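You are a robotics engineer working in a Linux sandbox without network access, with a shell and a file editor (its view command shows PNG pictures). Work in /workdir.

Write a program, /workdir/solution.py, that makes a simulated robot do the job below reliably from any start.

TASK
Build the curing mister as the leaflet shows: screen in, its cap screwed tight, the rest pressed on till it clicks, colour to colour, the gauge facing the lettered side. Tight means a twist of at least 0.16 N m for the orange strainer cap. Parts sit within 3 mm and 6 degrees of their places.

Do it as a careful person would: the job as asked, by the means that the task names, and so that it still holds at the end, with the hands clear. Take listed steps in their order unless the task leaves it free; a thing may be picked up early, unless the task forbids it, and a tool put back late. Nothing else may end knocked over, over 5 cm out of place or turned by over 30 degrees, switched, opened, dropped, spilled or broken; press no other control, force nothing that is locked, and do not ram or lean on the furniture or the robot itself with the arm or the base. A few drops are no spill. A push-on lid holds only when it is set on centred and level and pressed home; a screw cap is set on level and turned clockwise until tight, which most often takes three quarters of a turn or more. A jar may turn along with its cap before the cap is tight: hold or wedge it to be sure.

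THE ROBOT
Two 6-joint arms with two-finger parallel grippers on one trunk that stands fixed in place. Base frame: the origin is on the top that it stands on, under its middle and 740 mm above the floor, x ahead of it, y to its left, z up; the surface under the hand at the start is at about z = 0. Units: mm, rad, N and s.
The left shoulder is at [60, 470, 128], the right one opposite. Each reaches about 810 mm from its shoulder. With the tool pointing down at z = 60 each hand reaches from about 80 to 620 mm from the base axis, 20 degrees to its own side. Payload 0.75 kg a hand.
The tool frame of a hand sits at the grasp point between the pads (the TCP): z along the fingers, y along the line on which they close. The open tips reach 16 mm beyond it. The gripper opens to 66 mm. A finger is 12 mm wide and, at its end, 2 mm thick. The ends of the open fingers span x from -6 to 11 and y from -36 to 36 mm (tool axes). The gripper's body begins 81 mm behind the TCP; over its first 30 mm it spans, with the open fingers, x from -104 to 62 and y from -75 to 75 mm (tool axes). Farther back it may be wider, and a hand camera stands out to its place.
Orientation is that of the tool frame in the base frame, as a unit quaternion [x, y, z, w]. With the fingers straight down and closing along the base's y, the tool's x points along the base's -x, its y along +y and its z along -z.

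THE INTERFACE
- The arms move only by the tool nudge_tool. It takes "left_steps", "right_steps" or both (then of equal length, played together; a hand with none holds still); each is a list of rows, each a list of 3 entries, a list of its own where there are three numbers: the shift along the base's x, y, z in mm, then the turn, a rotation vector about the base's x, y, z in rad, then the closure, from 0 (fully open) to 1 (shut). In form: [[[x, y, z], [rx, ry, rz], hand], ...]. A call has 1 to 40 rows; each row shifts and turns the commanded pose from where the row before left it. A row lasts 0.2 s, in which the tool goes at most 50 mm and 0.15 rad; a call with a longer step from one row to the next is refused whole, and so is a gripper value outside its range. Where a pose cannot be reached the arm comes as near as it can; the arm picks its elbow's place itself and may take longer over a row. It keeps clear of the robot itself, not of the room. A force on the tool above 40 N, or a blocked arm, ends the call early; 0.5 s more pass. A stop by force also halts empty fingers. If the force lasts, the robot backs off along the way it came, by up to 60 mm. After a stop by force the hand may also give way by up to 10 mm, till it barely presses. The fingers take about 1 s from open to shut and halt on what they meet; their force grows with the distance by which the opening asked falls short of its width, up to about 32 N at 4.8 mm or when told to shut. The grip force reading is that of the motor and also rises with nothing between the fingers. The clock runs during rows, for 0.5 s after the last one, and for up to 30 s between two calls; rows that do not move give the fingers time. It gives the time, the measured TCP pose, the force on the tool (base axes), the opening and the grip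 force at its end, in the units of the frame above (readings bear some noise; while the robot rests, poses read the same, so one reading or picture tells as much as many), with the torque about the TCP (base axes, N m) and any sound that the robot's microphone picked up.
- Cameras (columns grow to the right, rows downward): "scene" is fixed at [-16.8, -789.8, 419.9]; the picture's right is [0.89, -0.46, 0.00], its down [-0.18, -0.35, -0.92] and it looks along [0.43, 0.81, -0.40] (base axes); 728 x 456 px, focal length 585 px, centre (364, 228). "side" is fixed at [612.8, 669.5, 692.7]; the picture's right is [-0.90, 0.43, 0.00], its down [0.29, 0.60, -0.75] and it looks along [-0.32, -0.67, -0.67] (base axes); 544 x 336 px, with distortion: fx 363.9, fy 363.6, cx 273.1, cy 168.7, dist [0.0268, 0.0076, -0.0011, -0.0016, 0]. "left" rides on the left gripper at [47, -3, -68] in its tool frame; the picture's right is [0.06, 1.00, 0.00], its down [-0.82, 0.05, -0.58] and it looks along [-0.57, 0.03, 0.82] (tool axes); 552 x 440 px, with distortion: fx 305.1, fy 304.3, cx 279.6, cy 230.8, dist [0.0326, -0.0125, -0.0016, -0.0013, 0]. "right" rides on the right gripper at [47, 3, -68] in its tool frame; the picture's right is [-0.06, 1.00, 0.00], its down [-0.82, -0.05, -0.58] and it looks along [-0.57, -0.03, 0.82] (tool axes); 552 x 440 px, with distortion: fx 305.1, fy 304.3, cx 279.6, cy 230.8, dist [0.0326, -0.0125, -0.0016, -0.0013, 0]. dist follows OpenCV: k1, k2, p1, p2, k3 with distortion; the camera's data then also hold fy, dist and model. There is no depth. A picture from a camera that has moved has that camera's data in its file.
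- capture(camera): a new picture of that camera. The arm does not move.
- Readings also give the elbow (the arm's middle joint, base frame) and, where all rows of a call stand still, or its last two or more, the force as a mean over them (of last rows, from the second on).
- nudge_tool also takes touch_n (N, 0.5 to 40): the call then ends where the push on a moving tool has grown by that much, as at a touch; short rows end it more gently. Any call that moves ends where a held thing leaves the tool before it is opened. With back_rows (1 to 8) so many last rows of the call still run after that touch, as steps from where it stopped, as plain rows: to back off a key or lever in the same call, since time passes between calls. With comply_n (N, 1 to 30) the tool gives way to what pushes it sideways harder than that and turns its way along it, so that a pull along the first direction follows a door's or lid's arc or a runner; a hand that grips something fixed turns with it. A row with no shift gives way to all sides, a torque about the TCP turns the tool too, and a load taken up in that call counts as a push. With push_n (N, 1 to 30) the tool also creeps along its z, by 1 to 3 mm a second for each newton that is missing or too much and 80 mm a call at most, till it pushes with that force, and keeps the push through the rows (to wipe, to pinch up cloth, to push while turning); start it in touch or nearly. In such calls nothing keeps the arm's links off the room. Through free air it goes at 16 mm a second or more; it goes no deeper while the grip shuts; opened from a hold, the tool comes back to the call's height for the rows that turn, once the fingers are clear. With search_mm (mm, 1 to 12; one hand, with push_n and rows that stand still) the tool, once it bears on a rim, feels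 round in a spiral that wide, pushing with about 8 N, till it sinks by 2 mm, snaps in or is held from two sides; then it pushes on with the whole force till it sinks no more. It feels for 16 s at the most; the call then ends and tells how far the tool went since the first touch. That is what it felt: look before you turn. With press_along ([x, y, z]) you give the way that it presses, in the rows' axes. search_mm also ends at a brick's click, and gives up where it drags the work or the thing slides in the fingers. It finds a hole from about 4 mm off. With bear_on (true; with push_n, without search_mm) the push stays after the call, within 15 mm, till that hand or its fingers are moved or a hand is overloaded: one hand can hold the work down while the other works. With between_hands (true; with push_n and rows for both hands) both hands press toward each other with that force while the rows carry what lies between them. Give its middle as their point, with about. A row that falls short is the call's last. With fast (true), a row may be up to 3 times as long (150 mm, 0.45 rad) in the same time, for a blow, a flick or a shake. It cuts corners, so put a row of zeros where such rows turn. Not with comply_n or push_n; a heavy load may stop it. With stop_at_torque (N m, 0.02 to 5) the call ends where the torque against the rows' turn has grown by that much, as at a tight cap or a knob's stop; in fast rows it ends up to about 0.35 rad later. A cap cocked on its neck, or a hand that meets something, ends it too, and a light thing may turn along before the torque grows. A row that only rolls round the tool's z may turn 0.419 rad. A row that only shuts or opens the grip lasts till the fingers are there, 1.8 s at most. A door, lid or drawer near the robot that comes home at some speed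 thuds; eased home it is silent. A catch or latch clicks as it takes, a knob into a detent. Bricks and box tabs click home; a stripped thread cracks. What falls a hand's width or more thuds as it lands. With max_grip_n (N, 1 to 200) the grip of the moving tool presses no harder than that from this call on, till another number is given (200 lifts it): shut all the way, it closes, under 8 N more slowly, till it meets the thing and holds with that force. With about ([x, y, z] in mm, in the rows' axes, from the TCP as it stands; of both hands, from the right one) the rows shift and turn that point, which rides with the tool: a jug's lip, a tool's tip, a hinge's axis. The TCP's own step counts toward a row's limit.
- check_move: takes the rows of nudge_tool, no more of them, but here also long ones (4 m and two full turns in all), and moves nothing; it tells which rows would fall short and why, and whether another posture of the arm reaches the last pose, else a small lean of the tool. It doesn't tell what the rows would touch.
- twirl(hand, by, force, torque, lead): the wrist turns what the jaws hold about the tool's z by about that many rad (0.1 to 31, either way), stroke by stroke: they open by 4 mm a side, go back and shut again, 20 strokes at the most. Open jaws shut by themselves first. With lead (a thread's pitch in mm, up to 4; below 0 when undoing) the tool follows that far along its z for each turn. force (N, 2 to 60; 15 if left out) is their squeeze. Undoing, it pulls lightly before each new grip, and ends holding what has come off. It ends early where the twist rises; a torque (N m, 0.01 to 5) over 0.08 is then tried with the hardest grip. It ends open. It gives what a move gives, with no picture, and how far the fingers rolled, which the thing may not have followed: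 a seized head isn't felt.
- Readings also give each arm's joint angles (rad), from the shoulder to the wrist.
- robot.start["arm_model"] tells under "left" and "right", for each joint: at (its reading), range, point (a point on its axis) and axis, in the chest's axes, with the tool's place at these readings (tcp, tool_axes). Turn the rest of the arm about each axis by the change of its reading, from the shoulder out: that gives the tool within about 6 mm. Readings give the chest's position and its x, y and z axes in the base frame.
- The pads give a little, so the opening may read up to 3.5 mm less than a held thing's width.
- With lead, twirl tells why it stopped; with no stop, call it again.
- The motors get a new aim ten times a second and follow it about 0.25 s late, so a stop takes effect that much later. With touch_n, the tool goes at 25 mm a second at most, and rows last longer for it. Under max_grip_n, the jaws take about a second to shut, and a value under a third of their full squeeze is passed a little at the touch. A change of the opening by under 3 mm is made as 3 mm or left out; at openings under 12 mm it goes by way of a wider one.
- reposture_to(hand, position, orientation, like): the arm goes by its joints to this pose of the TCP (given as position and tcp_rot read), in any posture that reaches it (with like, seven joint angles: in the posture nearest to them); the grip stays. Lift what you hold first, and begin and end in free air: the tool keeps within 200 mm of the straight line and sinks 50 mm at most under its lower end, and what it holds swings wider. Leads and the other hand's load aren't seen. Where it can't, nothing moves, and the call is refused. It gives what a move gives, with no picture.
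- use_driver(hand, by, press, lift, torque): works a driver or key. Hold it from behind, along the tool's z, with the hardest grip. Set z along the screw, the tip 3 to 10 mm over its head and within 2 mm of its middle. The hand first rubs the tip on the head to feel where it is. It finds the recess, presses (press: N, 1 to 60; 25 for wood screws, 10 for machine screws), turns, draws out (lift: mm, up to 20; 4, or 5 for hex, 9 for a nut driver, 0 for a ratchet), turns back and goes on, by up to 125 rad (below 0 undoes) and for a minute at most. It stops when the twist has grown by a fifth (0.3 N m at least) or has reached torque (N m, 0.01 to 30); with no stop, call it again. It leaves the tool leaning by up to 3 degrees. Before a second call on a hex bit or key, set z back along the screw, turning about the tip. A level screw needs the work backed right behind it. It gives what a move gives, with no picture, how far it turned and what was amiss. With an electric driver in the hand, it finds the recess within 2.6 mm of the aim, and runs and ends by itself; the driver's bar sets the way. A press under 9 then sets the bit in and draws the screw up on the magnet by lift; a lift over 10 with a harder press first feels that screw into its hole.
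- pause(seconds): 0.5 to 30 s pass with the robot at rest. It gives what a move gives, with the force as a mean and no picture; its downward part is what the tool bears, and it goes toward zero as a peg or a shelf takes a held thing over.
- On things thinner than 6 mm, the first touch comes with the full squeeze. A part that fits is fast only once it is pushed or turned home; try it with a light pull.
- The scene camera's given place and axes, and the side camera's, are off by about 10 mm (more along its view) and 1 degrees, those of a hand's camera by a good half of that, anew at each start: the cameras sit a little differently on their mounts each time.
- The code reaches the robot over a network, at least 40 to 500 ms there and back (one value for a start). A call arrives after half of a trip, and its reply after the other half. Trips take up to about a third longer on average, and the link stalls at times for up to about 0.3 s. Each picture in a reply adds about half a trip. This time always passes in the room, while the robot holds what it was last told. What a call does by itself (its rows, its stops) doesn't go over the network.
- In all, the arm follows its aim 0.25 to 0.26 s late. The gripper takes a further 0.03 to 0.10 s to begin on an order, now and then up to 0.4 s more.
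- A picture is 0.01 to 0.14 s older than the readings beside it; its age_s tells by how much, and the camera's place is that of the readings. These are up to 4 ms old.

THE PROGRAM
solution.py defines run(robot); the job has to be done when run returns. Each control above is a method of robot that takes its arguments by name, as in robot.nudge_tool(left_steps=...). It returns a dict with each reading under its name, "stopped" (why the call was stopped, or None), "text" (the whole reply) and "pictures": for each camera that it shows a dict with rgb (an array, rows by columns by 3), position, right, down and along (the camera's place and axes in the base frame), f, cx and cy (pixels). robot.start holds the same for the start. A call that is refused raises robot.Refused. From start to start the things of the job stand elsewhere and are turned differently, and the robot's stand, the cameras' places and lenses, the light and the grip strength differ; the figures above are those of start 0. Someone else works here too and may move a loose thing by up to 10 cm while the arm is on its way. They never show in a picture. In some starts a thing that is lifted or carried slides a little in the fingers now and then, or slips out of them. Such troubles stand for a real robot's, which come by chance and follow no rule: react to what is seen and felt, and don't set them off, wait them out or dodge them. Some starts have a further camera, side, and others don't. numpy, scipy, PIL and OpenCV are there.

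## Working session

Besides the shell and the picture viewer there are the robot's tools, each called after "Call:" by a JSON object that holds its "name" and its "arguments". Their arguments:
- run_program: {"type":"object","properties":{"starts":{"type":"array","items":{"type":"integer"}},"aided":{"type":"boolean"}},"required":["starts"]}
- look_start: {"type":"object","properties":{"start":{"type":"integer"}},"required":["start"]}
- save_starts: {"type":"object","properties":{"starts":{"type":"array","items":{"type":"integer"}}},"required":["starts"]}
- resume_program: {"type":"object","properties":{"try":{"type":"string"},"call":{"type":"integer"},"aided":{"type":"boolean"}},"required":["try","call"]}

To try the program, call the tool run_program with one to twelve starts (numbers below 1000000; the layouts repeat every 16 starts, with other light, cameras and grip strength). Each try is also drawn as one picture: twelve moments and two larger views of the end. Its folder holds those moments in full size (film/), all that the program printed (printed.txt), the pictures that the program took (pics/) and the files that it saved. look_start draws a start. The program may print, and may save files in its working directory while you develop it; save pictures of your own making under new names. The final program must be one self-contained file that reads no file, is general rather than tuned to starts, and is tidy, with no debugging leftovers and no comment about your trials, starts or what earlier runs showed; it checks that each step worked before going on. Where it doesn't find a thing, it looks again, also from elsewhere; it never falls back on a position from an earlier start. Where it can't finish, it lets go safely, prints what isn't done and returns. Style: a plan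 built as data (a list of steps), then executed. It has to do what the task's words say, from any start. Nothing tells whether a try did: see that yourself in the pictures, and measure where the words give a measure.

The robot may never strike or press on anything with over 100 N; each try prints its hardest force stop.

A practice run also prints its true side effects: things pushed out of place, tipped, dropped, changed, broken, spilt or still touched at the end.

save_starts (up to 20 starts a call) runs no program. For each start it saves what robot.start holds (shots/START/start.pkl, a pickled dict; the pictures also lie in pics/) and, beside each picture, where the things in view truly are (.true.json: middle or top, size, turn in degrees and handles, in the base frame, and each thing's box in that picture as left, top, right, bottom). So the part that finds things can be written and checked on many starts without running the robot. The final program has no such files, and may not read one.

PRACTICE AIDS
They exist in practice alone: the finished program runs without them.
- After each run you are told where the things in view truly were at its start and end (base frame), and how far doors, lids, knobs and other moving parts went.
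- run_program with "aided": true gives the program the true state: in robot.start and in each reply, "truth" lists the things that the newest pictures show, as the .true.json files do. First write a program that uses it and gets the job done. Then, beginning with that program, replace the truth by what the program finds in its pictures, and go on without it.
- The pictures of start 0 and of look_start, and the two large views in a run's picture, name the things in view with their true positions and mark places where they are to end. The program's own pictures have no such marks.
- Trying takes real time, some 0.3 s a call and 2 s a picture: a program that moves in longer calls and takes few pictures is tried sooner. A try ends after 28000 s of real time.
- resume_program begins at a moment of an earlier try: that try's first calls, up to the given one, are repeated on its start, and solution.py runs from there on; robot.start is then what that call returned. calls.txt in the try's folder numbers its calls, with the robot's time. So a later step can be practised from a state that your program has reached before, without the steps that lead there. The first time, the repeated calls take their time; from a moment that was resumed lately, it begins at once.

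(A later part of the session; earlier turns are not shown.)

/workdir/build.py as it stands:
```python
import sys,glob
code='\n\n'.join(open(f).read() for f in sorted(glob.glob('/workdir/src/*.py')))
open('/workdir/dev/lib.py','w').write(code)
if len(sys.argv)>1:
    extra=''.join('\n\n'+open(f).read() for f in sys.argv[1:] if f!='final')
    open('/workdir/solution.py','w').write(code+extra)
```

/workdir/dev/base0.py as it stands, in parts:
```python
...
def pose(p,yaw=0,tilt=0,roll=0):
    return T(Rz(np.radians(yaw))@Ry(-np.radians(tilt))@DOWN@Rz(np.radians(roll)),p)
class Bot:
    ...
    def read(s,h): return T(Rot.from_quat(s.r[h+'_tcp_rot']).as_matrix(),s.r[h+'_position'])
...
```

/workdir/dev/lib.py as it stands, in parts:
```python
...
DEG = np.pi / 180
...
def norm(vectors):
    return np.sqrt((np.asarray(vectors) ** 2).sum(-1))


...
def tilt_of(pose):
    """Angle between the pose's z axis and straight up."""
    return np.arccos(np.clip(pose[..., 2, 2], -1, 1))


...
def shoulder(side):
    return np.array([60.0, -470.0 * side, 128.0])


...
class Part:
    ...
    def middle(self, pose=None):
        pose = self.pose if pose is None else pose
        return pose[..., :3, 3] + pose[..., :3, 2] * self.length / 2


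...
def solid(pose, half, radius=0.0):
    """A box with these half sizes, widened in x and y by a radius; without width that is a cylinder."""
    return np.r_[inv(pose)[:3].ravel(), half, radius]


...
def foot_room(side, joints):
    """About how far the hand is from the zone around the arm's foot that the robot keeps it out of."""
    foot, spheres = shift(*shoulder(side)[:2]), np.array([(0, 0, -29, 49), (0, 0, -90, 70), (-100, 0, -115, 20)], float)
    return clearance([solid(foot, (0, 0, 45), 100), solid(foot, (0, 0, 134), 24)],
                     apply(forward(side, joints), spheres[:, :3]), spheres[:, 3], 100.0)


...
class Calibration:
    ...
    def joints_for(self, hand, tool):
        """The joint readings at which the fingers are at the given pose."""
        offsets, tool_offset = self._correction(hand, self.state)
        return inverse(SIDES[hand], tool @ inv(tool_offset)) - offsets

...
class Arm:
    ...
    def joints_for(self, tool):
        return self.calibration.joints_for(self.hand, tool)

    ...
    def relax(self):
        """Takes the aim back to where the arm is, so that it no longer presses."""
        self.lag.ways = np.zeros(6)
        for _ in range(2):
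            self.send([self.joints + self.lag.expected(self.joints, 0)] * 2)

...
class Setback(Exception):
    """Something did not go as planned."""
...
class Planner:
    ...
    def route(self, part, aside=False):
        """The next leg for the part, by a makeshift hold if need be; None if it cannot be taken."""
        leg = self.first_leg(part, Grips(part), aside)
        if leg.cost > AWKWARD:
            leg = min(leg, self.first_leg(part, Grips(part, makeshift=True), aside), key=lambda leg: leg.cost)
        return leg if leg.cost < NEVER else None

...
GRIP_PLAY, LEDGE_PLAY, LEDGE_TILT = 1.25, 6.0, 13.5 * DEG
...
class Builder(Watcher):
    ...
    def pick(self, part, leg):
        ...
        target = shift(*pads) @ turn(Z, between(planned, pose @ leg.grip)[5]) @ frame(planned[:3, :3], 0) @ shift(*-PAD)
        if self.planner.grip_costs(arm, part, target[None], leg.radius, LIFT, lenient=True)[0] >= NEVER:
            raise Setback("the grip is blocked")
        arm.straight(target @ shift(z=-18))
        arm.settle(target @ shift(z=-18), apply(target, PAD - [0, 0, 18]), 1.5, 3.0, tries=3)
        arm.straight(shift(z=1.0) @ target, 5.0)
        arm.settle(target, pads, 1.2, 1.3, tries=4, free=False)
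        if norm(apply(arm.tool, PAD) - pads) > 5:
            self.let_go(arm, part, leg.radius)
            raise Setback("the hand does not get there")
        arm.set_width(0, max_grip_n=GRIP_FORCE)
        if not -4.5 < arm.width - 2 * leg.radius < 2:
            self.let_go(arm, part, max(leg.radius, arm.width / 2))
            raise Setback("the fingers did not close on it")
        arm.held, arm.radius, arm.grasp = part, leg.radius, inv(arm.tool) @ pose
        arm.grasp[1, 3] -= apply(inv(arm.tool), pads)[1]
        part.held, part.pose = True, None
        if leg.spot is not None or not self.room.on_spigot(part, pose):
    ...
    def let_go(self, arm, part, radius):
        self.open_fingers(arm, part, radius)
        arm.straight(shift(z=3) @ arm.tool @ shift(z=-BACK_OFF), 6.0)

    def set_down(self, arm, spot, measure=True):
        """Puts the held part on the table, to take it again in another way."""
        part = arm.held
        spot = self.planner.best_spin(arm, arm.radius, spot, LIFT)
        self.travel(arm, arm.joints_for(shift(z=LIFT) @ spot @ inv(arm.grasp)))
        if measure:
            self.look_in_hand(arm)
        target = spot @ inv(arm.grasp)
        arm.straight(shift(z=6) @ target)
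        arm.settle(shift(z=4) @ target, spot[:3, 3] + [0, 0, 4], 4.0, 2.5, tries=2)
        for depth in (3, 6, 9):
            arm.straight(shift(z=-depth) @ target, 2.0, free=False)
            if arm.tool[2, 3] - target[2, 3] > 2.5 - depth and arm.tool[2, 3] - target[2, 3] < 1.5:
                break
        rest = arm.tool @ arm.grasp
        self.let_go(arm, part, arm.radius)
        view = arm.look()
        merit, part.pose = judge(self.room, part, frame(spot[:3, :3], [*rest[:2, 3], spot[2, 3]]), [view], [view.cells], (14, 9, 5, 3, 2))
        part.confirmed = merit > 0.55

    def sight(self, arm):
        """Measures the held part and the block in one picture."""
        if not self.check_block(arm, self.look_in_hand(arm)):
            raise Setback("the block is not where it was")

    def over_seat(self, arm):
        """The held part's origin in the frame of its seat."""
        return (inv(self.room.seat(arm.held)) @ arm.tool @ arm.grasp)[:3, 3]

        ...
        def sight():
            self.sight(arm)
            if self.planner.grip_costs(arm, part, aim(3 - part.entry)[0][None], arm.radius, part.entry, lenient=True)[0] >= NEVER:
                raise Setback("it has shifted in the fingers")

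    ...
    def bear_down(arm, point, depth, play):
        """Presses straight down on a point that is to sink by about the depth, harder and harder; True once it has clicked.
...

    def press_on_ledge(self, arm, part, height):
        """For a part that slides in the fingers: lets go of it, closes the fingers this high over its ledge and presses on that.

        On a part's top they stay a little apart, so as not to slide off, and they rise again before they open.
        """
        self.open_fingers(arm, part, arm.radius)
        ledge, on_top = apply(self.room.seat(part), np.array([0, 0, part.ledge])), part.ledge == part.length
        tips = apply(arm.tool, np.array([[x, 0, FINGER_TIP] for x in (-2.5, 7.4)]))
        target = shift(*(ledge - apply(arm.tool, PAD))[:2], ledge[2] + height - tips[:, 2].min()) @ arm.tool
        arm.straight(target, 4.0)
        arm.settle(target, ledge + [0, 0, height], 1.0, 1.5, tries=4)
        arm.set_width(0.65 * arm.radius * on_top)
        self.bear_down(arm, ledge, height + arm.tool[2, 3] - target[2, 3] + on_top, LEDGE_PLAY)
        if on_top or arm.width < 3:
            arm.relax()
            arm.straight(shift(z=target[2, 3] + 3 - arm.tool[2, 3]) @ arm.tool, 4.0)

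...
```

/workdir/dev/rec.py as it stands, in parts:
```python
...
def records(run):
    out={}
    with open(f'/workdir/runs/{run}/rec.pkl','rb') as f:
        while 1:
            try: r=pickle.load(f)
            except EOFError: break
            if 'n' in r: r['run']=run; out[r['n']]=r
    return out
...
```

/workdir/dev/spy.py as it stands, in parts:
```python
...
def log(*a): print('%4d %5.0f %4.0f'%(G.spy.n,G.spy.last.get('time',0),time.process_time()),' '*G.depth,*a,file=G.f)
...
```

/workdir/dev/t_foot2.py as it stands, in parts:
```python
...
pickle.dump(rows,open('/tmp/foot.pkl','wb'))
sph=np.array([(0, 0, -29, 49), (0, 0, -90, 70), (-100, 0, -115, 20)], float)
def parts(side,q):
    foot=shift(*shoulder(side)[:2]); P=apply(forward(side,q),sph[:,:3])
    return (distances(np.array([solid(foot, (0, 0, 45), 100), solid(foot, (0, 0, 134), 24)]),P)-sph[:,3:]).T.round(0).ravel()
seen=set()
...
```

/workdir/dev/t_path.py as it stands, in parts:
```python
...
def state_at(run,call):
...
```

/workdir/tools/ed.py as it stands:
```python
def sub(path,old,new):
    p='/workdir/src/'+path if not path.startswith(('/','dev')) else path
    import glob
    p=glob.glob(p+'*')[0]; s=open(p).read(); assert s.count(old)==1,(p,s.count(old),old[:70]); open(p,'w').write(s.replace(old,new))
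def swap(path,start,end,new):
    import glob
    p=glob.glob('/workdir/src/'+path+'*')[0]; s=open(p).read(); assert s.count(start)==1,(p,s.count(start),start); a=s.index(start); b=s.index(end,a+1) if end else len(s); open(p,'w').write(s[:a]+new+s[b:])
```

```bash
cd /workdir && python3 - <<'E'
exec(open('/workdir/tools/ed.py').read())
sub('38','(0, 0, -90, 70), (-100','(0, 0, -90, 76), (-100')
sub('38','solid(foot, (0, 0, 45), 100)','solid(foot, (0, 0, 45), 110)')
sub('80','''            self.let_go(arm, part, leg.radius)
            raise Setback("the hand does not get there")''','''            arm.failed_postures.append(arm.joints)
            self.let_go(arm, part, leg.radius)
            raise Setback("the hand does not get there")''')
swap('80','''        part = arm.held
        if not self.bear_down(arm, (arm.tool''','    def press_on_ledge','''        part = arm.held
        if self.bear_down(arm, (arm.tool @ arm.grasp)[:3, 3], self.over_seat(arm)[2], GRIP_PLAY):
            return
        arm.relax()
        self.sight(arm)
        if arm.clicked:
            return
        if self.over_seat(arm)[2] > part.entry - 2.5 or norm(self.over_seat(arm)[:2]) > LEDGE_PLAY:
            raise Setback("it does not go in")
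        if tilt_of(arm.tool @ arm.grasp) > LEDGE_TILT:
            raise Setback("it has tilted in the fingers")
        self.press_on_ledge(arm, part, max(self.over_seat(arm)[2], 1) + 4)

''')
E
python3 build.py; cd dev; cat > t_foot3.py <<'E'
from t_path import *
np.set_printoptions(linewidth=220,suppress=True,precision=2)
for run in sys.argv[1:]:
    L=open(f'/workdir/runs/{run}/log.txt').read().split('\n'); R=records(run)
    for i,l in enumerate(L):
        if ' pick ' in l and 'SETBACK' not in l and 'route>' in L[i-1]:
            call=int(l.split()[0]); name=l.split('pick ')[1]
            r=next(r for r in R.values() if r['call']>call)
            P=r['poses'].get(name)
            if P is None or min(norm(P[:2,3]-shoulder(s)[:2]) for s in (-1,1))>235: continue
            room,arms,pl,_=state_at(run,r['call']); p=room.parts[name]
            leg=pl.route(p)
            print(run,name,p.middle().round(),L[i-1].split('route>')[1][:36],'| now',leg and '%s lean %.0f cost %.1f foot %.0f relay %s'%(leg.arm.hand,180-tilt_of(p.pose@leg.spin@leg.grip)/DEG,leg.cost,foot_room(leg.arm.side,leg.arm.joints_for(p.pose@leg.spin@leg.grip)[None])[0],leg.spot is not None))
E
(python3 t_foot3.py 032_start10{2,3,4,5,6,7,8,9} > /tmp/o1 &  python3 t_foot3.py 032_start11{0,1,2,3} 029_start9{8,9} 029_start10{0,1} > /tmp/o2; wait); cat /tmp/o1 /tmp/o2
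```

```text
032_start102 drain cap [156. 285.   9.]  left lean 24 r 9 cost 2.4 spot None | now left lean 24 cost 2.4 foot 63 relay False
032_start104 strainer cap [220. 372.  32.]  left lean 24 r 21 cost 0.8 spot Non | now left lean 24 cost 0.8 foot 43 relay False
032_start105 strainer cap [138. 284.  21.]  left lean -34 r 21 cost 4.9 spot No | now left lean 34 cost 5.8 foot 50 relay True
032_start105 strainer cap [138. 284.  21.]  left lean -126 r 21 cost 5.8 spot ( | now left lean 34 cost 5.8 foot 53 relay True
032_start106 drain cap [183. 300.  22.]  left lean 12 r 9 cost 2.1 spot None | now left lean 12 cost 2.1 foot 65 relay False
032_start107 green knob [ 164. -261.   13.]  right lean 12 r 14 cost 0.7 spot No | now right lean 12 cost 0.7 foot 77 relay False
032_start107 drain cap [165. 346.   9.]  left lean -126 r 9 cost 17.3 spot ( | now left lean 38 cost 17.4 foot 27 relay True
032_start107 drain cap [135. 267.  10.]  left lean 44 r 9 cost 4.0 spot None | now left lean 43 cost 4.0 foot 47 relay False
032_start108 green knob [ 136. -324.   14.]  right lean -126 r 14 cost 11.9 spot | now right lean 54 cost 12.1 foot 14 relay True
032_start108 green knob [ 135. -324.   13.]  right lean 158 r 14 cost 12.9 spot  | now right lean 22 cost 12.8 foot 18 relay True
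032_start109 strainer cap [205. 317.  31.]  left lean 24 r 21 cost 0.8 spot Non | now left lean 24 cost 0.8 foot 70 relay False
032_start110 drain cap [223. 379.  22.]  left lean 24 r 9 cost 2.4 spot None | now left lean 24 cost 2.4 foot 41 relay False
032_start110 drain cap [253. 338.  21.]  left lean 24 r 9 cost 2.6 spot None | now left lean 24 cost 2.6 foot 88 relay False
032_start111 strainer cap [257. 456.  32.]  left lean 34 r 21 cost 1.1 spot Non | now left lean 35 cost 1.1 foot 48 relay False
032_start111 green knob [ 275. -413.   14.]  right lean -126 r 14 cost 9.2 spot  | now right lean 54 cost 9.1 foot 54 relay True
032_start111 red knob [ 225. -304.   26.]  right lean 12 r 14 cost 1.2 spot No | now right lean 12 cost 1.2 foot 76 relay False
032_start111 drain cap [209. 336.  20.]  left lean 24 r 9 cost 2.8 spot None | now left lean 24 cost 2.8 foot 49 relay False
032_start112 strainer cap [255. 394.  31.]  left lean 24 r 21 cost 0.8 spot Non | now left lean 24 cost 0.8 foot 68 relay False
032_start112 red knob [ 199. -385.   13.]  right lean -34 r 14 cost 4.0 spot ( | now right lean 44 cost 4.1 foot 23 relay True
032_start112 drain cap [156. 306.  10.]  left lean 24 r 9 cost 2.4 spot None | now left lean 25 cost 2.4 foot 46 relay False
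032_start113 strainer cap [143. 336.  20.]  left lean -126 r 21 cost 6.3 spot ( | now left lean 37 cost 7.0 foot 15 relay True
032_start113 strainer cap [142. 336.  20.]  left lean -126 r 21 cost 12.5 spot  | now left lean 37 cost 7.1 foot 15 relay True
032_start113 strainer cap [142. 337.  18.]  left lean 126 r 21 cost 7.1 spot (a | now left lean 36 cost 7.1 foot 14 relay True
032_start113 drain cap [242. 327.  22.]  left lean 12 r 9 cost 1.9 spot None | now left lean 12 cost 1.9 foot 72 relay False
029_start98 strainer cap [191. 322.  33.]  left lean 24 r 21 cost 0.8 spot Non | now left lean 24 cost 0.8 foot 54 relay False
029_start98 red knob [ 251. -412.   15.]  right lean -140 r 14 cost 8.5 spot  | now right lean 40 cost 8.6 foot 44 relay True
029_start99 strainer cap [191. 342.  33.]  left lean 34 r 21 cost 1.1 spot Non | now left lean 34 cost 1.1 foot 45 relay False
029_start99 drain cap [167. 289.  10.]  left lean 24 r 9 cost 2.3 spot None | now left lean 24 cost 2.3 foot 63 relay False
029_start100 strainer cap [250. 419.  34.]  left lean 34 r 21 cost 1.1 spot Non | now left lean 34 cost 1.1 foot 50 relay False
029_start101 strainer cap [158. 279.  22.]  left lean -34 r 21 cost 3.3 spot No | now left lean 56 cost 4.2 foot 10 relay False
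029_start101 red knob [ 202. -304.   24.]  right lean 12 r 14 cost 0.7 spot No | now right lean 12 cost 0.7 foot 68 relay False
029_start101 drain cap [244. 421.  20.]  left lean 24 r 9 cost 2.6 spot None | now left lean 24 cost 2.6 foot 44 relay False
```

```bash
cd /workdir; ls; ls src; wc -l src/*; cat build.py
```

```text
build.py
dev
pics
runs
shots
solution.py
src
start0
tools
view
10_geometry.py
20_shapes.py
25_parts.py
30_colours.py
35_vision.py
38_room.py
40_search.py
45_calibration.py
50_arm.py
60_planning.py
70_watching.py
80_building.py
90_plan.py
   137 src/10_geometry.py
   182 src/20_shapes.py
   125 src/25_parts.py
    34 src/30_colours.py
   240 src/35_vision.py
   167 src/38_room.py
   277 src/40_search.py
    72 src/45_calibration.py
   198 src/50_arm.py
   318 src/60_planning.py
   204 src/70_watching.py
   419 src/80_building.py
    56 src/90_plan.py
  2429 total
import sys,glob
code='\n\n'.join(open(f).read() for f in sorted(glob.glob('/workdir/src/*.py')))
open('/workdir/dev/lib.py','w').write(code)
if len(sys.argv)>1:
    extra=''.join('\n\n'+open(f).read() for f in sys.argv[1:] if f!='final')
    open('/workdir/solution.py','w').write(code+extra)
```

```bash
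cd /workdir; cat src/10_geometry.py src/20_shapes.py src/25_parts.py src/30_colours.py
```

```text
"""Builds the curing mister with two arms, guided by the hand cameras.

Poses are 4x4 matrices (mm, base frame). A part's own frame has its origin in the mouth of its
socket and z along its axis, pointing up once it is fitted.
"""
from contextlib import contextmanager, suppress
from dataclasses import dataclass
from functools import cached_property

import cv2
import numpy as np
from scipy.sparse.csgraph import dijkstra
from scipy.spatial import ConvexHull
from scipy.spatial.transform import Rotation

DEG = np.pi / 180
X, Y, Z = 0, 1, 2
RANDOM = np.random.default_rng(1)


# ---------------------------------------------------------------- geometry

def shift(x=0.0, y=0.0, z=0.0):
    """Translation; like the other helpers here it also works on stacks."""
    offset = np.stack(np.broadcast_arrays(x, y, z), -1)
    pose = np.tile(np.eye(4), offset.shape[:-1] + (1, 1))
    pose[..., :3, 3] = offset
    return pose


def turn(axis, angle):
    pose = np.tile(np.eye(4), np.shape(angle) + (1, 1))
    i, j = (axis + 1) % 3, (axis + 2) % 3
    pose[..., i, i] = pose[..., j, j] = np.cos(angle)
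    pose[..., j, i] = np.sin(angle)
    pose[..., i, j] = -np.sin(angle)
    return pose


def frame(rotation, position):
    pose = np.eye(4)
    pose[:3, :3], pose[:3, 3] = rotation, position
    return pose


def inv(pose):
    back = pose.copy()
    back[..., :3, :3] = np.swapaxes(pose[..., :3, :3], -1, -2)
    back[..., :3, 3:] = -back[..., :3, :3] @ pose[..., :3, 3:]
    return back


def rotate(pose, vectors):
    return vectors @ np.swapaxes(pose[..., :3, :3], -1, -2)


def apply(pose, points):
    return rotate(pose, points) + (pose[..., None, :3, 3] if pose.ndim > 2 else pose[:3, 3])


def norm(vectors):
    return np.sqrt((np.asarray(vectors) ** 2).sum(-1))


def unit(vectors):
    return vectors / np.maximum(norm(vectors), 1e-9)[..., None]


def wrap(angle):
    return (angle + np.pi) % (2 * np.pi) - np.pi


def moved(pose, step):
    """The pose shifted by step[:3] and turned about its origin by step[3:], in the outer axes."""
    return frame(cv2.Rodrigues(np.array(step[3:], float))[0] @ pose[:3, :3], pose[:3, 3] + step[:3])


def between(start, end):
    """The step that moves start to end."""
    spin = Rotation.from_matrix(end[:3, :3] @ start[:3, :3].T).as_rotvec()
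    return np.r_[end[:3, 3] - start[:3, 3], spin]


def tilt_of(pose):
    """Angle between the pose's z axis and straight up."""
    return np.arccos(np.clip(pose[..., 2, 2], -1, 1))


def heading(vector):
    return np.arctan2(vector[..., 1], vector[..., 0])


# ---------------------------------------------------------------- arm kinematics

UPPER_ARM, FOREARM, HAND, ELBOW_CRANK = 305.9, 300.0, 199.7, 0.196
SIDES = {"left": -1, "right": 1}
JOINT_LOW = np.array([-2.2, -1.5, 0.65, -1.9, 0.22, -2.85])
JOINT_HIGH = np.array([2.9, 1.15, 2.85, 1.9, 2.10, 2.85])


def shoulder(side):
    return np.array([60.0, -470.0 * side, 128.0])


def links(side, joints):
    """Frames of the elbow, the wrist and the tool."""
    q = np.moveaxis(joints, -1, 0)
    waist = shift(*shoulder(side)) @ turn(Z, side * q[0])
    elbow = waist @ turn(Y, q[1] + ELBOW_CRANK) @ shift(z=UPPER_ARM) @ turn(Y, q[2] - ELBOW_CRANK)
    wrist = elbow @ shift(z=FOREARM) @ turn(Z, side * q[3]) @ turn(Y, q[4])
    return elbow, wrist, wrist @ turn(Z, side * q[5]) @ shift(z=HAND)


def forward(side, joints):
    return links(side, joints)[2]


def inverse(side, tool):
    """Joint angles for a tool pose; out of reach, those of the stretched arm."""
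    wrist = tool[..., :3, 3] - HAND * tool[..., :3, 2] - shoulder(side)
    cosine = (norm(wrist) ** 2 - UPPER_ARM ** 2 - FOREARM ** 2) / (2 * UPPER_ARM * FOREARM)
    bend = np.arccos(np.clip(cosine, -1, 1))
    lift = (np.arctan2(norm(wrist[..., :2]), wrist[..., 2])
            - np.arctan2(FOREARM * np.sin(bend), UPPER_ARM + FOREARM * np.cos(bend)))
    rest = turn(Y, -lift - bend) @ turn(Z, -heading(wrist)) @ tool
    return np.stack([side * heading(wrist), lift - ELBOW_CRANK, bend + ELBOW_CRANK,
                     side * heading(rest[..., :2, 2]), tilt_of(rest),
                     side * np.arctan2(rest[..., 2, 1], -rest[..., 2, 0])], -1)


def within_limits(joints, margin=0.0):
    return ((joints > JOINT_LOW + margin) & (joints < JOINT_HIGH - margin)).all(-1)


def jacobian(side, joints):
    tool = forward(side, joints)
    return np.array([between(tool, other) for other in forward(side, joints + 1e-5 * np.eye(6))]).T / 1e-5
# ---------------------------------------------------------------- shapes

MATERIALS = ["other", "red", "yellow", "green", "blue", "orange", "black", "white", "steel", "mesh",
             "brass", "block", "wood", "finger"]


def cone(material, low, high, radius, top_radius=None, at=(0, 0, 0), axis=(0, 0, 1)):
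    """A cylinder or cut cone: base point, axis, length, both radii, material."""
    return np.r_[np.add(at, np.multiply(axis, low)), axis, high - low, radius, top_radius or radius,
                 MATERIALS.index(material)]


class Shape:
    """A solid made of cones and convex hulls, with sample points on its edges and faces."""

    def __init__(self, cones=(), hulls=(), edge_step=1.5, face_step=4.0):
        self.cones = np.array(cones, float).reshape(-1, 10)
        self.hulls = [(MATERIALS.index(material), ConvexHull(corners)) for material, corners in hulls]
        self.planes = [np.unique(hull.equations.round(5), axis=0) for _, hull in self.hulls]
        self.edge_step, self.face_step = edge_step, face_step

    @staticmethod
    def _ring(axis, radius, step):
        angles = np.linspace(0, 2 * np.pi, max(8, int(2 * np.pi * radius / step)), endpoint=False)[:, None]
        first = unit(np.cross(axis, [1, 0.1, 0]))
        return np.cos(angles) * first + np.sin(angles) * np.cross(axis, first)

    @cached_property
    def creases(self):
        """Rows of point and direction along all sharp edges."""
        rows = []
        for piece in self.cones:
            base, axis = piece[:3], piece[3:6]
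            for height, radius in ((0, piece[7]), (piece[6], piece[8])):
                ring = self._ring(axis, radius, self.edge_step)
                rows.append(np.c_[base + axis * height + radius * ring, np.cross(axis, ring)])
        for _, hull in self.hulls:
            for face, corner in np.ndindex(hull.neighbors.shape):
                other = hull.neighbors[face, corner]
                if other > face and hull.equations[face, :3] @ hull.equations[other, :3] < 0.9999:
                    start, end = hull.points[np.delete(hull.simplices[face], corner)]
                    count = int(norm(end - start) / (2 * self.edge_step)) + 1
                    points = start + (end - start) * (np.arange(count)[:, None] + 0.5) / count
                    rows.append(np.c_[points, np.tile(unit(end - start), (count, 1))])
        return np.vstack(rows)

    def outline(self, eye):
        """The creases and the cones' flanks as seen from a point in the shape's frame."""
        rows = [self.creases]
        for piece in self.cones:
            base, axis, length, radius = piece[:3], piece[3:6], piece[6], piece[7]
            slope, height = (piece[8] - radius) / length, (eye - base) @ axis
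            across = eye - base - height * axis
            cosine = (radius + slope * height) / (norm(across) + 1e-9)
            count = int(length / self.edge_step * 1.5)
            if abs(cosine) < 0.98 and count > 1:
                heights = (np.arange(count)[:, None] + 0.5) / count * length
                for sine in np.sqrt(1 - cosine ** 2) * np.array([-1, 1]):
                    out = unit(across) * cosine + np.cross(axis, unit(across)) * sine
                    rows.append(np.c_[base + axis * heights + out * (radius + slope * heights),
                                      np.tile(unit(axis + slope * out), (count, 1))])
        return np.hsplit(np.vstack(rows), 2)

    @cached_property
    def skin(self):
        """Points, normals, areas and materials of samples of the outer surface."""
        rows, step = [], self.face_step

        def add(points, normals, area, material):
            rows.append(np.c_[points, np.broadcast_to(normals, points.shape),
                              np.tile([area / len(points), material], (len(points), 1))])

        for piece in self.cones:
            base, axis, (length, low, high, material) = piece[:3], piece[3:6], piece[6:]
            count = max(1, round(length / step))
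            for share in (np.arange(count) + 0.5) / count:
                radius = low + share * (high - low)
                ring = self._ring(axis, radius, step * 1.3)
                add(base + axis * share * length + ring * radius, unit(ring + axis * (low - high) / length),
                    2 * np.pi * radius * np.hypot(length, low - high) / count, material)
            for height, radius, way in ((0, low, -1), (length, high, 1)):
                count = max(1, round(radius / step))
                for inner in (np.arange(count) + 0.5) / count * radius:
                    add(base + axis * height + inner * self._ring(axis, inner, step * 1.3), way * axis,
                        2 * np.pi * inner * radius / count, material)
        for material, hull in self.hulls:
            for corners, plane in zip(hull.points[hull.simplices], hull.equations):
                area = norm(np.cross(corners[1] - corners[0], corners[2] - corners[0])) / 2
                if area > step ** 2:
                    add(RANDOM.dirichlet([1, 1, 1], int(area / step ** 2 / 3) + 1) @ corners, plane[:3], area, material)
        rows = np.vstack(rows)
        rows = rows[~self.contains(rows[:, :3] + 0.3 * rows[:, 3:6])]
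        return rows[:, :3], rows[:, 3:6], rows[:, 6], rows[:, 7].astype(int)

    @cached_property
    def convex_pieces(self):
        """Corner points of each convex piece."""
        rings = [self._ring(piece[3:6], 1, 0.4) for piece in self.cones]
        return [np.vstack([piece[:3] + ring * piece[7], piece[:3] + piece[3:6] * piece[6] + ring * piece[8]])
                for piece, ring in zip(self.cones, rings)] + [hull.points for _, hull in self.hulls]

    def contains(self, points):
        inside = np.zeros(len(points), bool)
        for piece in self.cones:
            height = (points - piece[:3]) @ piece[3:6]
            radius = piece[7] + (piece[8] - piece[7]) * height / piece[6]
            inside |= (height > 0) & (height < piece[6]) & (norm(points - piece[:3]) ** 2 < radius ** 2 + height ** 2)
        for planes in self.planes:
            inside |= (points @ planes[:, :3].T + planes[:, 3] < 0).all(1)
        return inside


def cast(scene, rays):
    """Depth, material and scene index of what unit rays from the origin hit in [(shape, pose)]."""
    depth, material, item = np.full(len(rays), np.inf), np.zeros(len(rays), int), np.full(len(rays), -1)
    cones = np.vstack([np.c_[apply(pose, shape.cones[:, :3]), rotate(pose, shape.cones[:, 3:6]),
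                             shape.cones[:, 6:], np.full(len(shape.cones), index)]
                       for index, (shape, pose) in enumerate(scene)])
    middle = cones[:, :3] + cones[:, 3:6] * cones[:, 6:7] / 2
    bound = norm(middle) ** 2 - cones[:, 6] ** 2 / 4 - cones[:, 7:9].max(1) ** 2
    which, ray = np.nonzero(middle @ rays.T > np.sqrt(np.maximum(bound, 0))[:, None])
    cones, way = cones[which], rays[ray]
    base, axis, length = cones[:, :3], cones[:, 3:6], cones[:, 6]
    along, offset = (way * axis).sum(1) + 1e-12, (base * axis).sum(1)
    slope = (cones[:, 8] - cones[:, 7]) / length
    radius = cones[:, 7] - slope * offset
    a = 1 - along ** 2 * (1 + slope ** 2) + 1e-12
    b = along * offset - (way * base).sum(1) - radius * slope * along
    square = b ** 2 - a * (norm(base) ** 2 - offset ** 2 - radius ** 2)
    first, second = (-b - np.sqrt(abs(square))) / a, (-b + np.sqrt(abs(square))) / a
    caps = np.array([offset, offset + length]) / along
    near = np.maximum(np.where((a > 0) | (slope * along > 0), first, -np.inf), caps.min(0))
    far = np.minimum(np.where((a > 0) | (slope * along <= 0), second, np.inf), caps.max(0))
    hits = np.nonzero((square > 0) & (near < far) & (near > 0))[0]
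    hits = hits[np.argsort(-near[hits])]
    depth[ray[hits]], material[ray[hits]], item[ray[hits]] = near[hits], cones[hits, 9], cones[hits, 10]
    for index, (shape, pose) in enumerate(scene):
        for (hull_material, _), planes in zip(shape.hulls, shape.planes):
            normals = rotate(pose, planes[:, :3])
            facing = normals @ rays.T + 1e-12
            reach = (normals @ pose[:3, 3] - planes[:, 3])[:, None] / facing
            near, far = np.where(facing < 0, reach, -np.inf).max(0), np.where(facing > 0, reach, np.inf).min(0)
            hits = (near < far) & (near > 0) & (near < depth)
            depth[hits], material[hits], item[hits] = near[hits], hull_material, index
    return depth, material, item


def finger_shape(side):
    """One finger in the tool frame, with the gripper shut."""
    tip = [(7.4, 17), (-2.5, 17), (1.3, -1)]
    profiles = [tip + [(15.7, -25), (5.7, -25)], [(15.7, -25), (5.7, -25), (8.8, -42), (18.2, -38)],
                [(18.2, -38), (8.8, -42), (18, -51), (24.9, -45), (26.2, -51), (21.7, -57), (17, -55)],
                [(2.5, 17)] + tip[1:] + [(-17.6, -48.3), (-26.3, -48.3)],
                [(-17.6, -48.3), (-26.3, -48.3), (-31, -62), (-23, -62)],
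                [(21.7, -57), (17, -55), (-25, -60), (-25, -75), (18, -75)]]
    return Shape(hulls=[("finger", [(x, side * (PAD_SLOPE * (FINGER_TIP - z) + thickness), z) for x, z in profile
                                    for thickness in (0, min(20, 1.9 + 0.44 * (FINGER_TIP - z)))])
                        for profile in profiles], edge_step=0.6)


FINGER_TIP, PAD_SLOPE, PAD = 17.0, 0.102, np.array([2.5, 0, 11])
FINGERS = {side: finger_shape(side) for side in (1, -1)}


def finger_outline(width):
    """Points and directions along the finger edges that stand out against any background."""
    points, ways = [], []
    for side in (1, -1):
        def corner(x, z, outer=False):
            back = FINGER_TIP - z
            return np.array([x, side * (width / 2 + (1.9 + 0.442 * back if outer else PAD_SLOPE * back)), z])

        for start, end, way, shares in ((corner(7.4, 17), corner(-2.5, 17), -1, np.linspace(0.2, 0.8, 8)),
                                        (corner(-2.5, 17), corner(-25.1, -45), -1, np.linspace(0.04, 0.9, 25)),
                                        (corner(7.4, 17, True), corner(15.8, -25, True), 1, np.linspace(0.04, 0.9, 25))):
            points.append(start + (end - start) * shares[:, None])
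            ways.append(np.tile(unit(end - start) * way * side, (len(shares), 1)))
    return np.vstack(points), np.vstack(ways)


def finger_scene(tool, width):
    return [(shape, tool @ shift(y=side * width / 2)) for side, shape in FINGERS.items()]
# ---------------------------------------------------------------- the board, the block and the parts

BOARD_TOP, BOARD_HALF = 12.0, np.array([165, 420])
PEGS = [(62, y) for y in (-365, -295, -225, 235, 320)]
BLOCK_TOP, BLOCK_HALF, WASHER, SPIGOT_LENGTH = 37.0, np.array([150, 55]), 3.0, 10.5
WELL, WELL_TOP = (-116, 24), 22.0
DIAL_MIDDLE = np.array([0, -9.9, 40])
SPIGOTS = {"gauge": (-46, 30, 4.9, "steel"), "drain cap": (-119, -36, 3.9, "black"), "hose tail": (-51, -31, 4.9, "blue"),
           "red riser": (14, 30, 4.9, "red"), "yellow riser": (67, 30, 4.9, "yellow"), "green riser": (120, 30, 4.9, "green"),
           "red knob": (14, -31, 3.9, "red"), "yellow knob": (67, -31, 3.9, "yellow"), "green knob": (120, -31, 3.9, "green")}


def slab(half, profile):
    return [(sx * (half[0] - inset), sy * (half[1] - inset), z) for sx in (-1, 1) for sy in (-1, 1) for inset, z in profile]


def block_shape(fitted=()):
    """The block and the parts on it. The origin is the middle of the top face; the lettered side faces -y."""
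    cones = [cone("brass", 0, WELL_TOP, 16.4, at=WELL + (0,))]
    hulls = [("block", slab(BLOCK_HALF, ((2, 0), (0, -2), (0, -23.5), (1.5, -25))))]
    for x, y, radius, colour in SPIGOTS.values():
        cones.append(cone("brass", WASHER, WASHER + SPIGOT_LENGTH, radius, at=(x, y, 0)))
        if colour == "steel":
            hulls.append((colour, [(x + 12.4 * np.cos(a), y + 12.4 * np.sin(a), z)
                                   for a in np.arange(6) * 60 * DEG for z in (0, WASHER)]))
        else:
            cones.append(cone(colour, 0, WASHER, 12.45, at=(x, y, 0)))
    for part in fitted:
        cones += list(part.shape.cones + np.r_[part.seat, np.zeros(7)])
    return Shape(cones, hulls, edge_step=2.2, face_step=7.0)


BOARD = Shape([cone("wood", 0, 12, 4.5, at=peg + (0,)) for peg in PEGS],
              [("wood", slab(BOARD_HALF, ((1, 0), (0, -1), (0, -BOARD_TOP))))], edge_step=4.0, face_step=18.0)


@dataclass(frozen=True)
class Hold:
    """Where the pads go: at a height and half a width apart, along y turned by spin about z and then by slant about x.

    A makeshift hold only serves to get a part out of a tight place.
    """
    height: float
    radius: float
    spin: float = 0.0
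    slant: float = 0.0
    makeshift: bool = False


@dataclass(eq=False)
class Part:
    """seat: where its origin belongs on the block; entry: how far above that it first meets its spigot or well.

    ledge: the height at which shut fingers can bear on it; lying: its tilt when it lies; bore: its socket's radius;
    hides_foot: seen from above, its foot cannot be told from its washer; faint: it hardly stands out from a grey top.
    """
    name: str
    shape: Shape
    colours: tuple
    length: float
    holds: list
    seat: tuple
    ledge: float = 0.0
    entry: float = SPIGOT_LENGTH
    lying: float = 90 * DEG
    bore: float = 0.0
    round: bool = True
    reversible: bool = False
    stands_on_head: bool = False
    hides_foot: bool = False
    faint: bool = False
    confirmed: bool = False
    pose: np.ndarray = None
    held: bool = False
    fitted: bool = False

    def middle(self, pose=None):
        pose = self.pose if pose is None else pose
        return pose[..., :3, 3] + pose[..., :3, 2] * self.length / 2


def make_parts():
    """All the parts by name, those that are hardest to mistake first."""
    def on_spigot(name, height=0.0):
        return SPIGOTS[name][:2] + (WASHER + height,)

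    def makeshift(*rows):
        return [Hold(*row, makeshift=True) for row in rows]

    def by_its_ends(length):
        return makeshift((length / 2, length / 2, 0, 90))

    risers, knobs, nozzles = [], [], []
    for colour, length in (("red", 78), ("yellow", 103), ("green", 128)):
        riser = [cone(colour, 0, 17.4, 10.45), cone(colour, 17.4, 18.2, 10.45, 9.6), cone("white", 18.2, length - 14, 6.95),
                 cone("white", length - 14, length - 9.8, 8.8), cone("brass", length - 9.8, length - 0.5, 3.9)]
        knob = [cone(colour, 0, 13.4, 8.9), cone(colour, 13.4, 15.3, 8.9, 14.2), cone(colour, 15.3, 25.9, 14.2),
                cone(colour, 25.9, 26.9, 14.2, 13.2)]
        nozzle = [cone(colour, 0, 19.2, 9.5), cone(colour, 19.2, 23, 9.5, 5), cone("brass", 23, 28, 4.45, 3.6)]
        risers.append(Part(colour + " riser", Shape(riser, face_step=5.0), (colour,), length,
                           [Hold(13, 10.5)] + makeshift((34, 7), (length - 26, 7)), on_spigot(colour + " riser"), 18, lying=91.3 * DEG))
        knobs.append(Part(colour + " knob", Shape(knob), (colour,), 27, [Hold(20.5, 14.2)] + by_its_ends(27),
                          on_spigot(colour + " knob"), 27, lying=93 * DEG, stands_on_head=True))
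        nozzles.append(Part(colour + " nozzle", Shape(nozzle, face_step=3.5), (colour,), 28, [Hold(11, 9.5)] + by_its_ends(28),
                            on_spigot(colour + " riser", length - 10), 20, entry=10))
    dial = dict(at=(0, 0, 40), axis=(0, 1, 0))
    gauge = [cone("steel", 0, 17.3, 10.45), cone("steel", 17.3, 21, 4.2), cone("black", -8.8, 9.7, 19.85, **dial),
             cone("white", -9.9, -8.8, 17.5, **dial)]
    gauge_holds = [Hold(40, 20, 90), Hold(40, 20, -90), Hold(40, 9.3), Hold(40, 9.3, 180)] + makeshift(
        *[(height, radius, spin, slant) for spin in (-90, 90)
          for height, radius, slant in ((9, 10.5, 0), (40, 20, -45), (40, 20, -23), (40, 20, 23), (40, 20, 45))])
    tail = [cone("blue", 0, 17.5, 10.45), cone("blue", 17.5, 25, 8.5, 6.4)] + [cone("blue", z, z + 7, 7.6, 6.4) for z in (25, 32, 39)]
    screen = [cone("white", 0.3, 1.1, 10.7, 11.3), cone("white", 1.1, 5, 11.3), cone("mesh", 5, 37, 10.85),
              cone("white", 37, 40.9, 11.3), cone("white", 40.9, 41.7, 11.3, 10.7)]
    others = [Part("strainer cap", Shape([cone("orange", 0, 38.9, 20.7), cone("orange", 38.9, 41.5, 20.7, 17.7)], face_step=6.0),
                   ("orange",), 42, [Hold(30, 20.7)] + makeshift((19, 20.7), (9, 20.7)), WELL + (8,), entry=WELL_TOP - 8, bore=17),
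              Part("gauge", Shape(gauge, face_step=5.0), ("black", "steel"), 60, gauge_holds,
                   on_spigot("gauge"), 60, lying=92 * DEG, round=False),
              Part("hose tail", Shape(tail), ("blue",), 46, [Hold(13.5, 10.5)] + makeshift((33, 7.5)) + by_its_ends(46),
                   on_spigot("hose tail"), 17.5, lying=96 * DEG, hides_foot=True),
              Part("screen", Shape(screen), ("white", "mesh"), 42, [Hold(33, 11)] + makeshift((21, 11)) + by_its_ends(42),
                   WELL + (0,), entry=WELL_TOP, reversible=True, faint=True),
              Part("drain cap", Shape([cone("black", 0, 18.5, 9.47), cone("black", 18.5, 19.9, 9.47, 8.4)], face_step=3.0),
                   ("black",), 20, [Hold(12, 9.45)] + by_its_ends(20), on_spigot("drain cap"), 20, bore=4.3)]
    return {part.name: part for part in risers + knobs + nozzles + others}
# ---------------------------------------------------------------- pictures

# The materials' colours as mixtures over log(red / green), log(blue / green) and log(contrast):
# material, share, mean, lower triangle of the covariance's root. "wood" and "other" are the background.
COLOURS = [
    ("wood", 0.500, (0.27, -0.22, -0.01), (0.031, -0.015, 0.030, -0.017, 0.003, 0.120)),
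    ("other", 0.250, (-0.05, -0.22, 0.03), (0.029, 0.007, 0.034, 0.002, 0.010, 0.130)),
    ("other", 0.240, (0.04, -0.03, 0.02), (0.030, -0.005, 0.030, 0.000, 0.000, 0.150)),
    ("other", 0.010, (0.10, -0.19, 0.07), (0.051, -0.009, 0.067, -0.059, 0.255, 0.254)),
    ("red", 0.798, (0.83, -0.15, 0.06), (0.158, -0.036, 0.040, -0.086, 0.046, 0.213)),
    ("red", 0.202, (0.99, -0.24, -0.39), (0.096, -0.004, 0.055, -0.025, 0.148, 0.308)),
    ("yellow", 0.412, (0.22, -0.90, 0.30), (0.048, -0.042, 0.133, -0.091, 0.003, 0.260)),
    ("yellow", 0.354, (0.27, -1.15, -0.02), (0.048, -0.030, 0.135, -0.181, -0.022, 0.318)),
    ("yellow", 0.233, (0.10, -0.61, 0.38), (0.073, -0.123, 0.143, 0.042, -0.021, 0.208)),
    ("green", 0.805, (-0.46, -0.44, 0.07), (0.094, 0.064, 0.047, 0.086, 0.075, 0.218)),
    ("green", 0.182, (-0.41, -0.54, -0.58), (0.117, 0.032, 0.052, -0.018, 0.117, 0.288)),
    ("blue", 1.000, (-0.36, 0.41, 0.04), (0.081, -0.035, 0.037, 0.020, -0.017, 0.257)),
    ("orange", 0.611, (0.52, -0.76, -0.03), (0.057, -0.082, 0.110, -0.123, -0.061, 0.330)),
    ("orange", 0.389, (0.44, -0.61, 0.29), (0.082, -0.068, 0.102, -0.019, 0.056, 0.192)),
    ("black", 0.836, (0.05, -0.03, -0.30), (0.035, -0.006, 0.033, -0.055, 0.044, 0.257)),
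    ("black", 0.164, (0.16, -0.12, -1.07), (0.059, -0.035, 0.045, -0.067, 0.026, 0.235)),
    ("white", 0.609, (0.05, -0.07, 0.49), (0.043, -0.029, 0.049, -0.100, 0.110, 0.264)),
    ("white", 0.308, (0.06, -0.08, 0.41), (0.044, -0.031, 0.051, -0.118, 0.127, 0.267)),
    ("white", 0.083, (0.08, -0.12, 0.18), (0.040, -0.009, 0.044, -0.037, 0.086, 0.235)),
    ("steel", 1.000, (0.07, -0.07, 0.27), (0.042, -0.018, 0.040, -0.138, 0.101, 0.310)),
    ("mesh", 0.250, (0.03, -0.02, 0.25), (0.039, -0.012, 0.035, 0.000, 0.000, 0.330)),
    ("mesh", 0.500, (0.18, -0.14, -0.44), (0.057, -0.040, 0.041, -0.130, 0.060, 0.201)),
    ("mesh", 0.250, (0.05, -0.04, -0.28), (0.039, -0.012, 0.035, -0.041, 0.011, 0.217)),
    ("brass", 0.818, (0.23, -0.68, -0.01), (0.052, -0.060, 0.091, -0.039, 0.078, 0.316)),
    ("brass", 0.143, (0.10, -0.25, 0.42), (0.074, -0.097, 0.103, -0.205, 0.106, 0.236)),
    ("brass", 0.038, (0.26, -0.63, -0.39), (0.239, -0.164, 0.288, 0.025, 0.019, 0.245)),
    ("block", 0.948, (-0.09, 0.02, 0.11), (0.039, -0.007, 0.031, -0.013, 0.014, 0.217)),
    ("block", 0.052, (0.02, -0.05, -0.46), (0.069, -0.028, 0.038, -0.003, 0.014, 0.246)),
]
```

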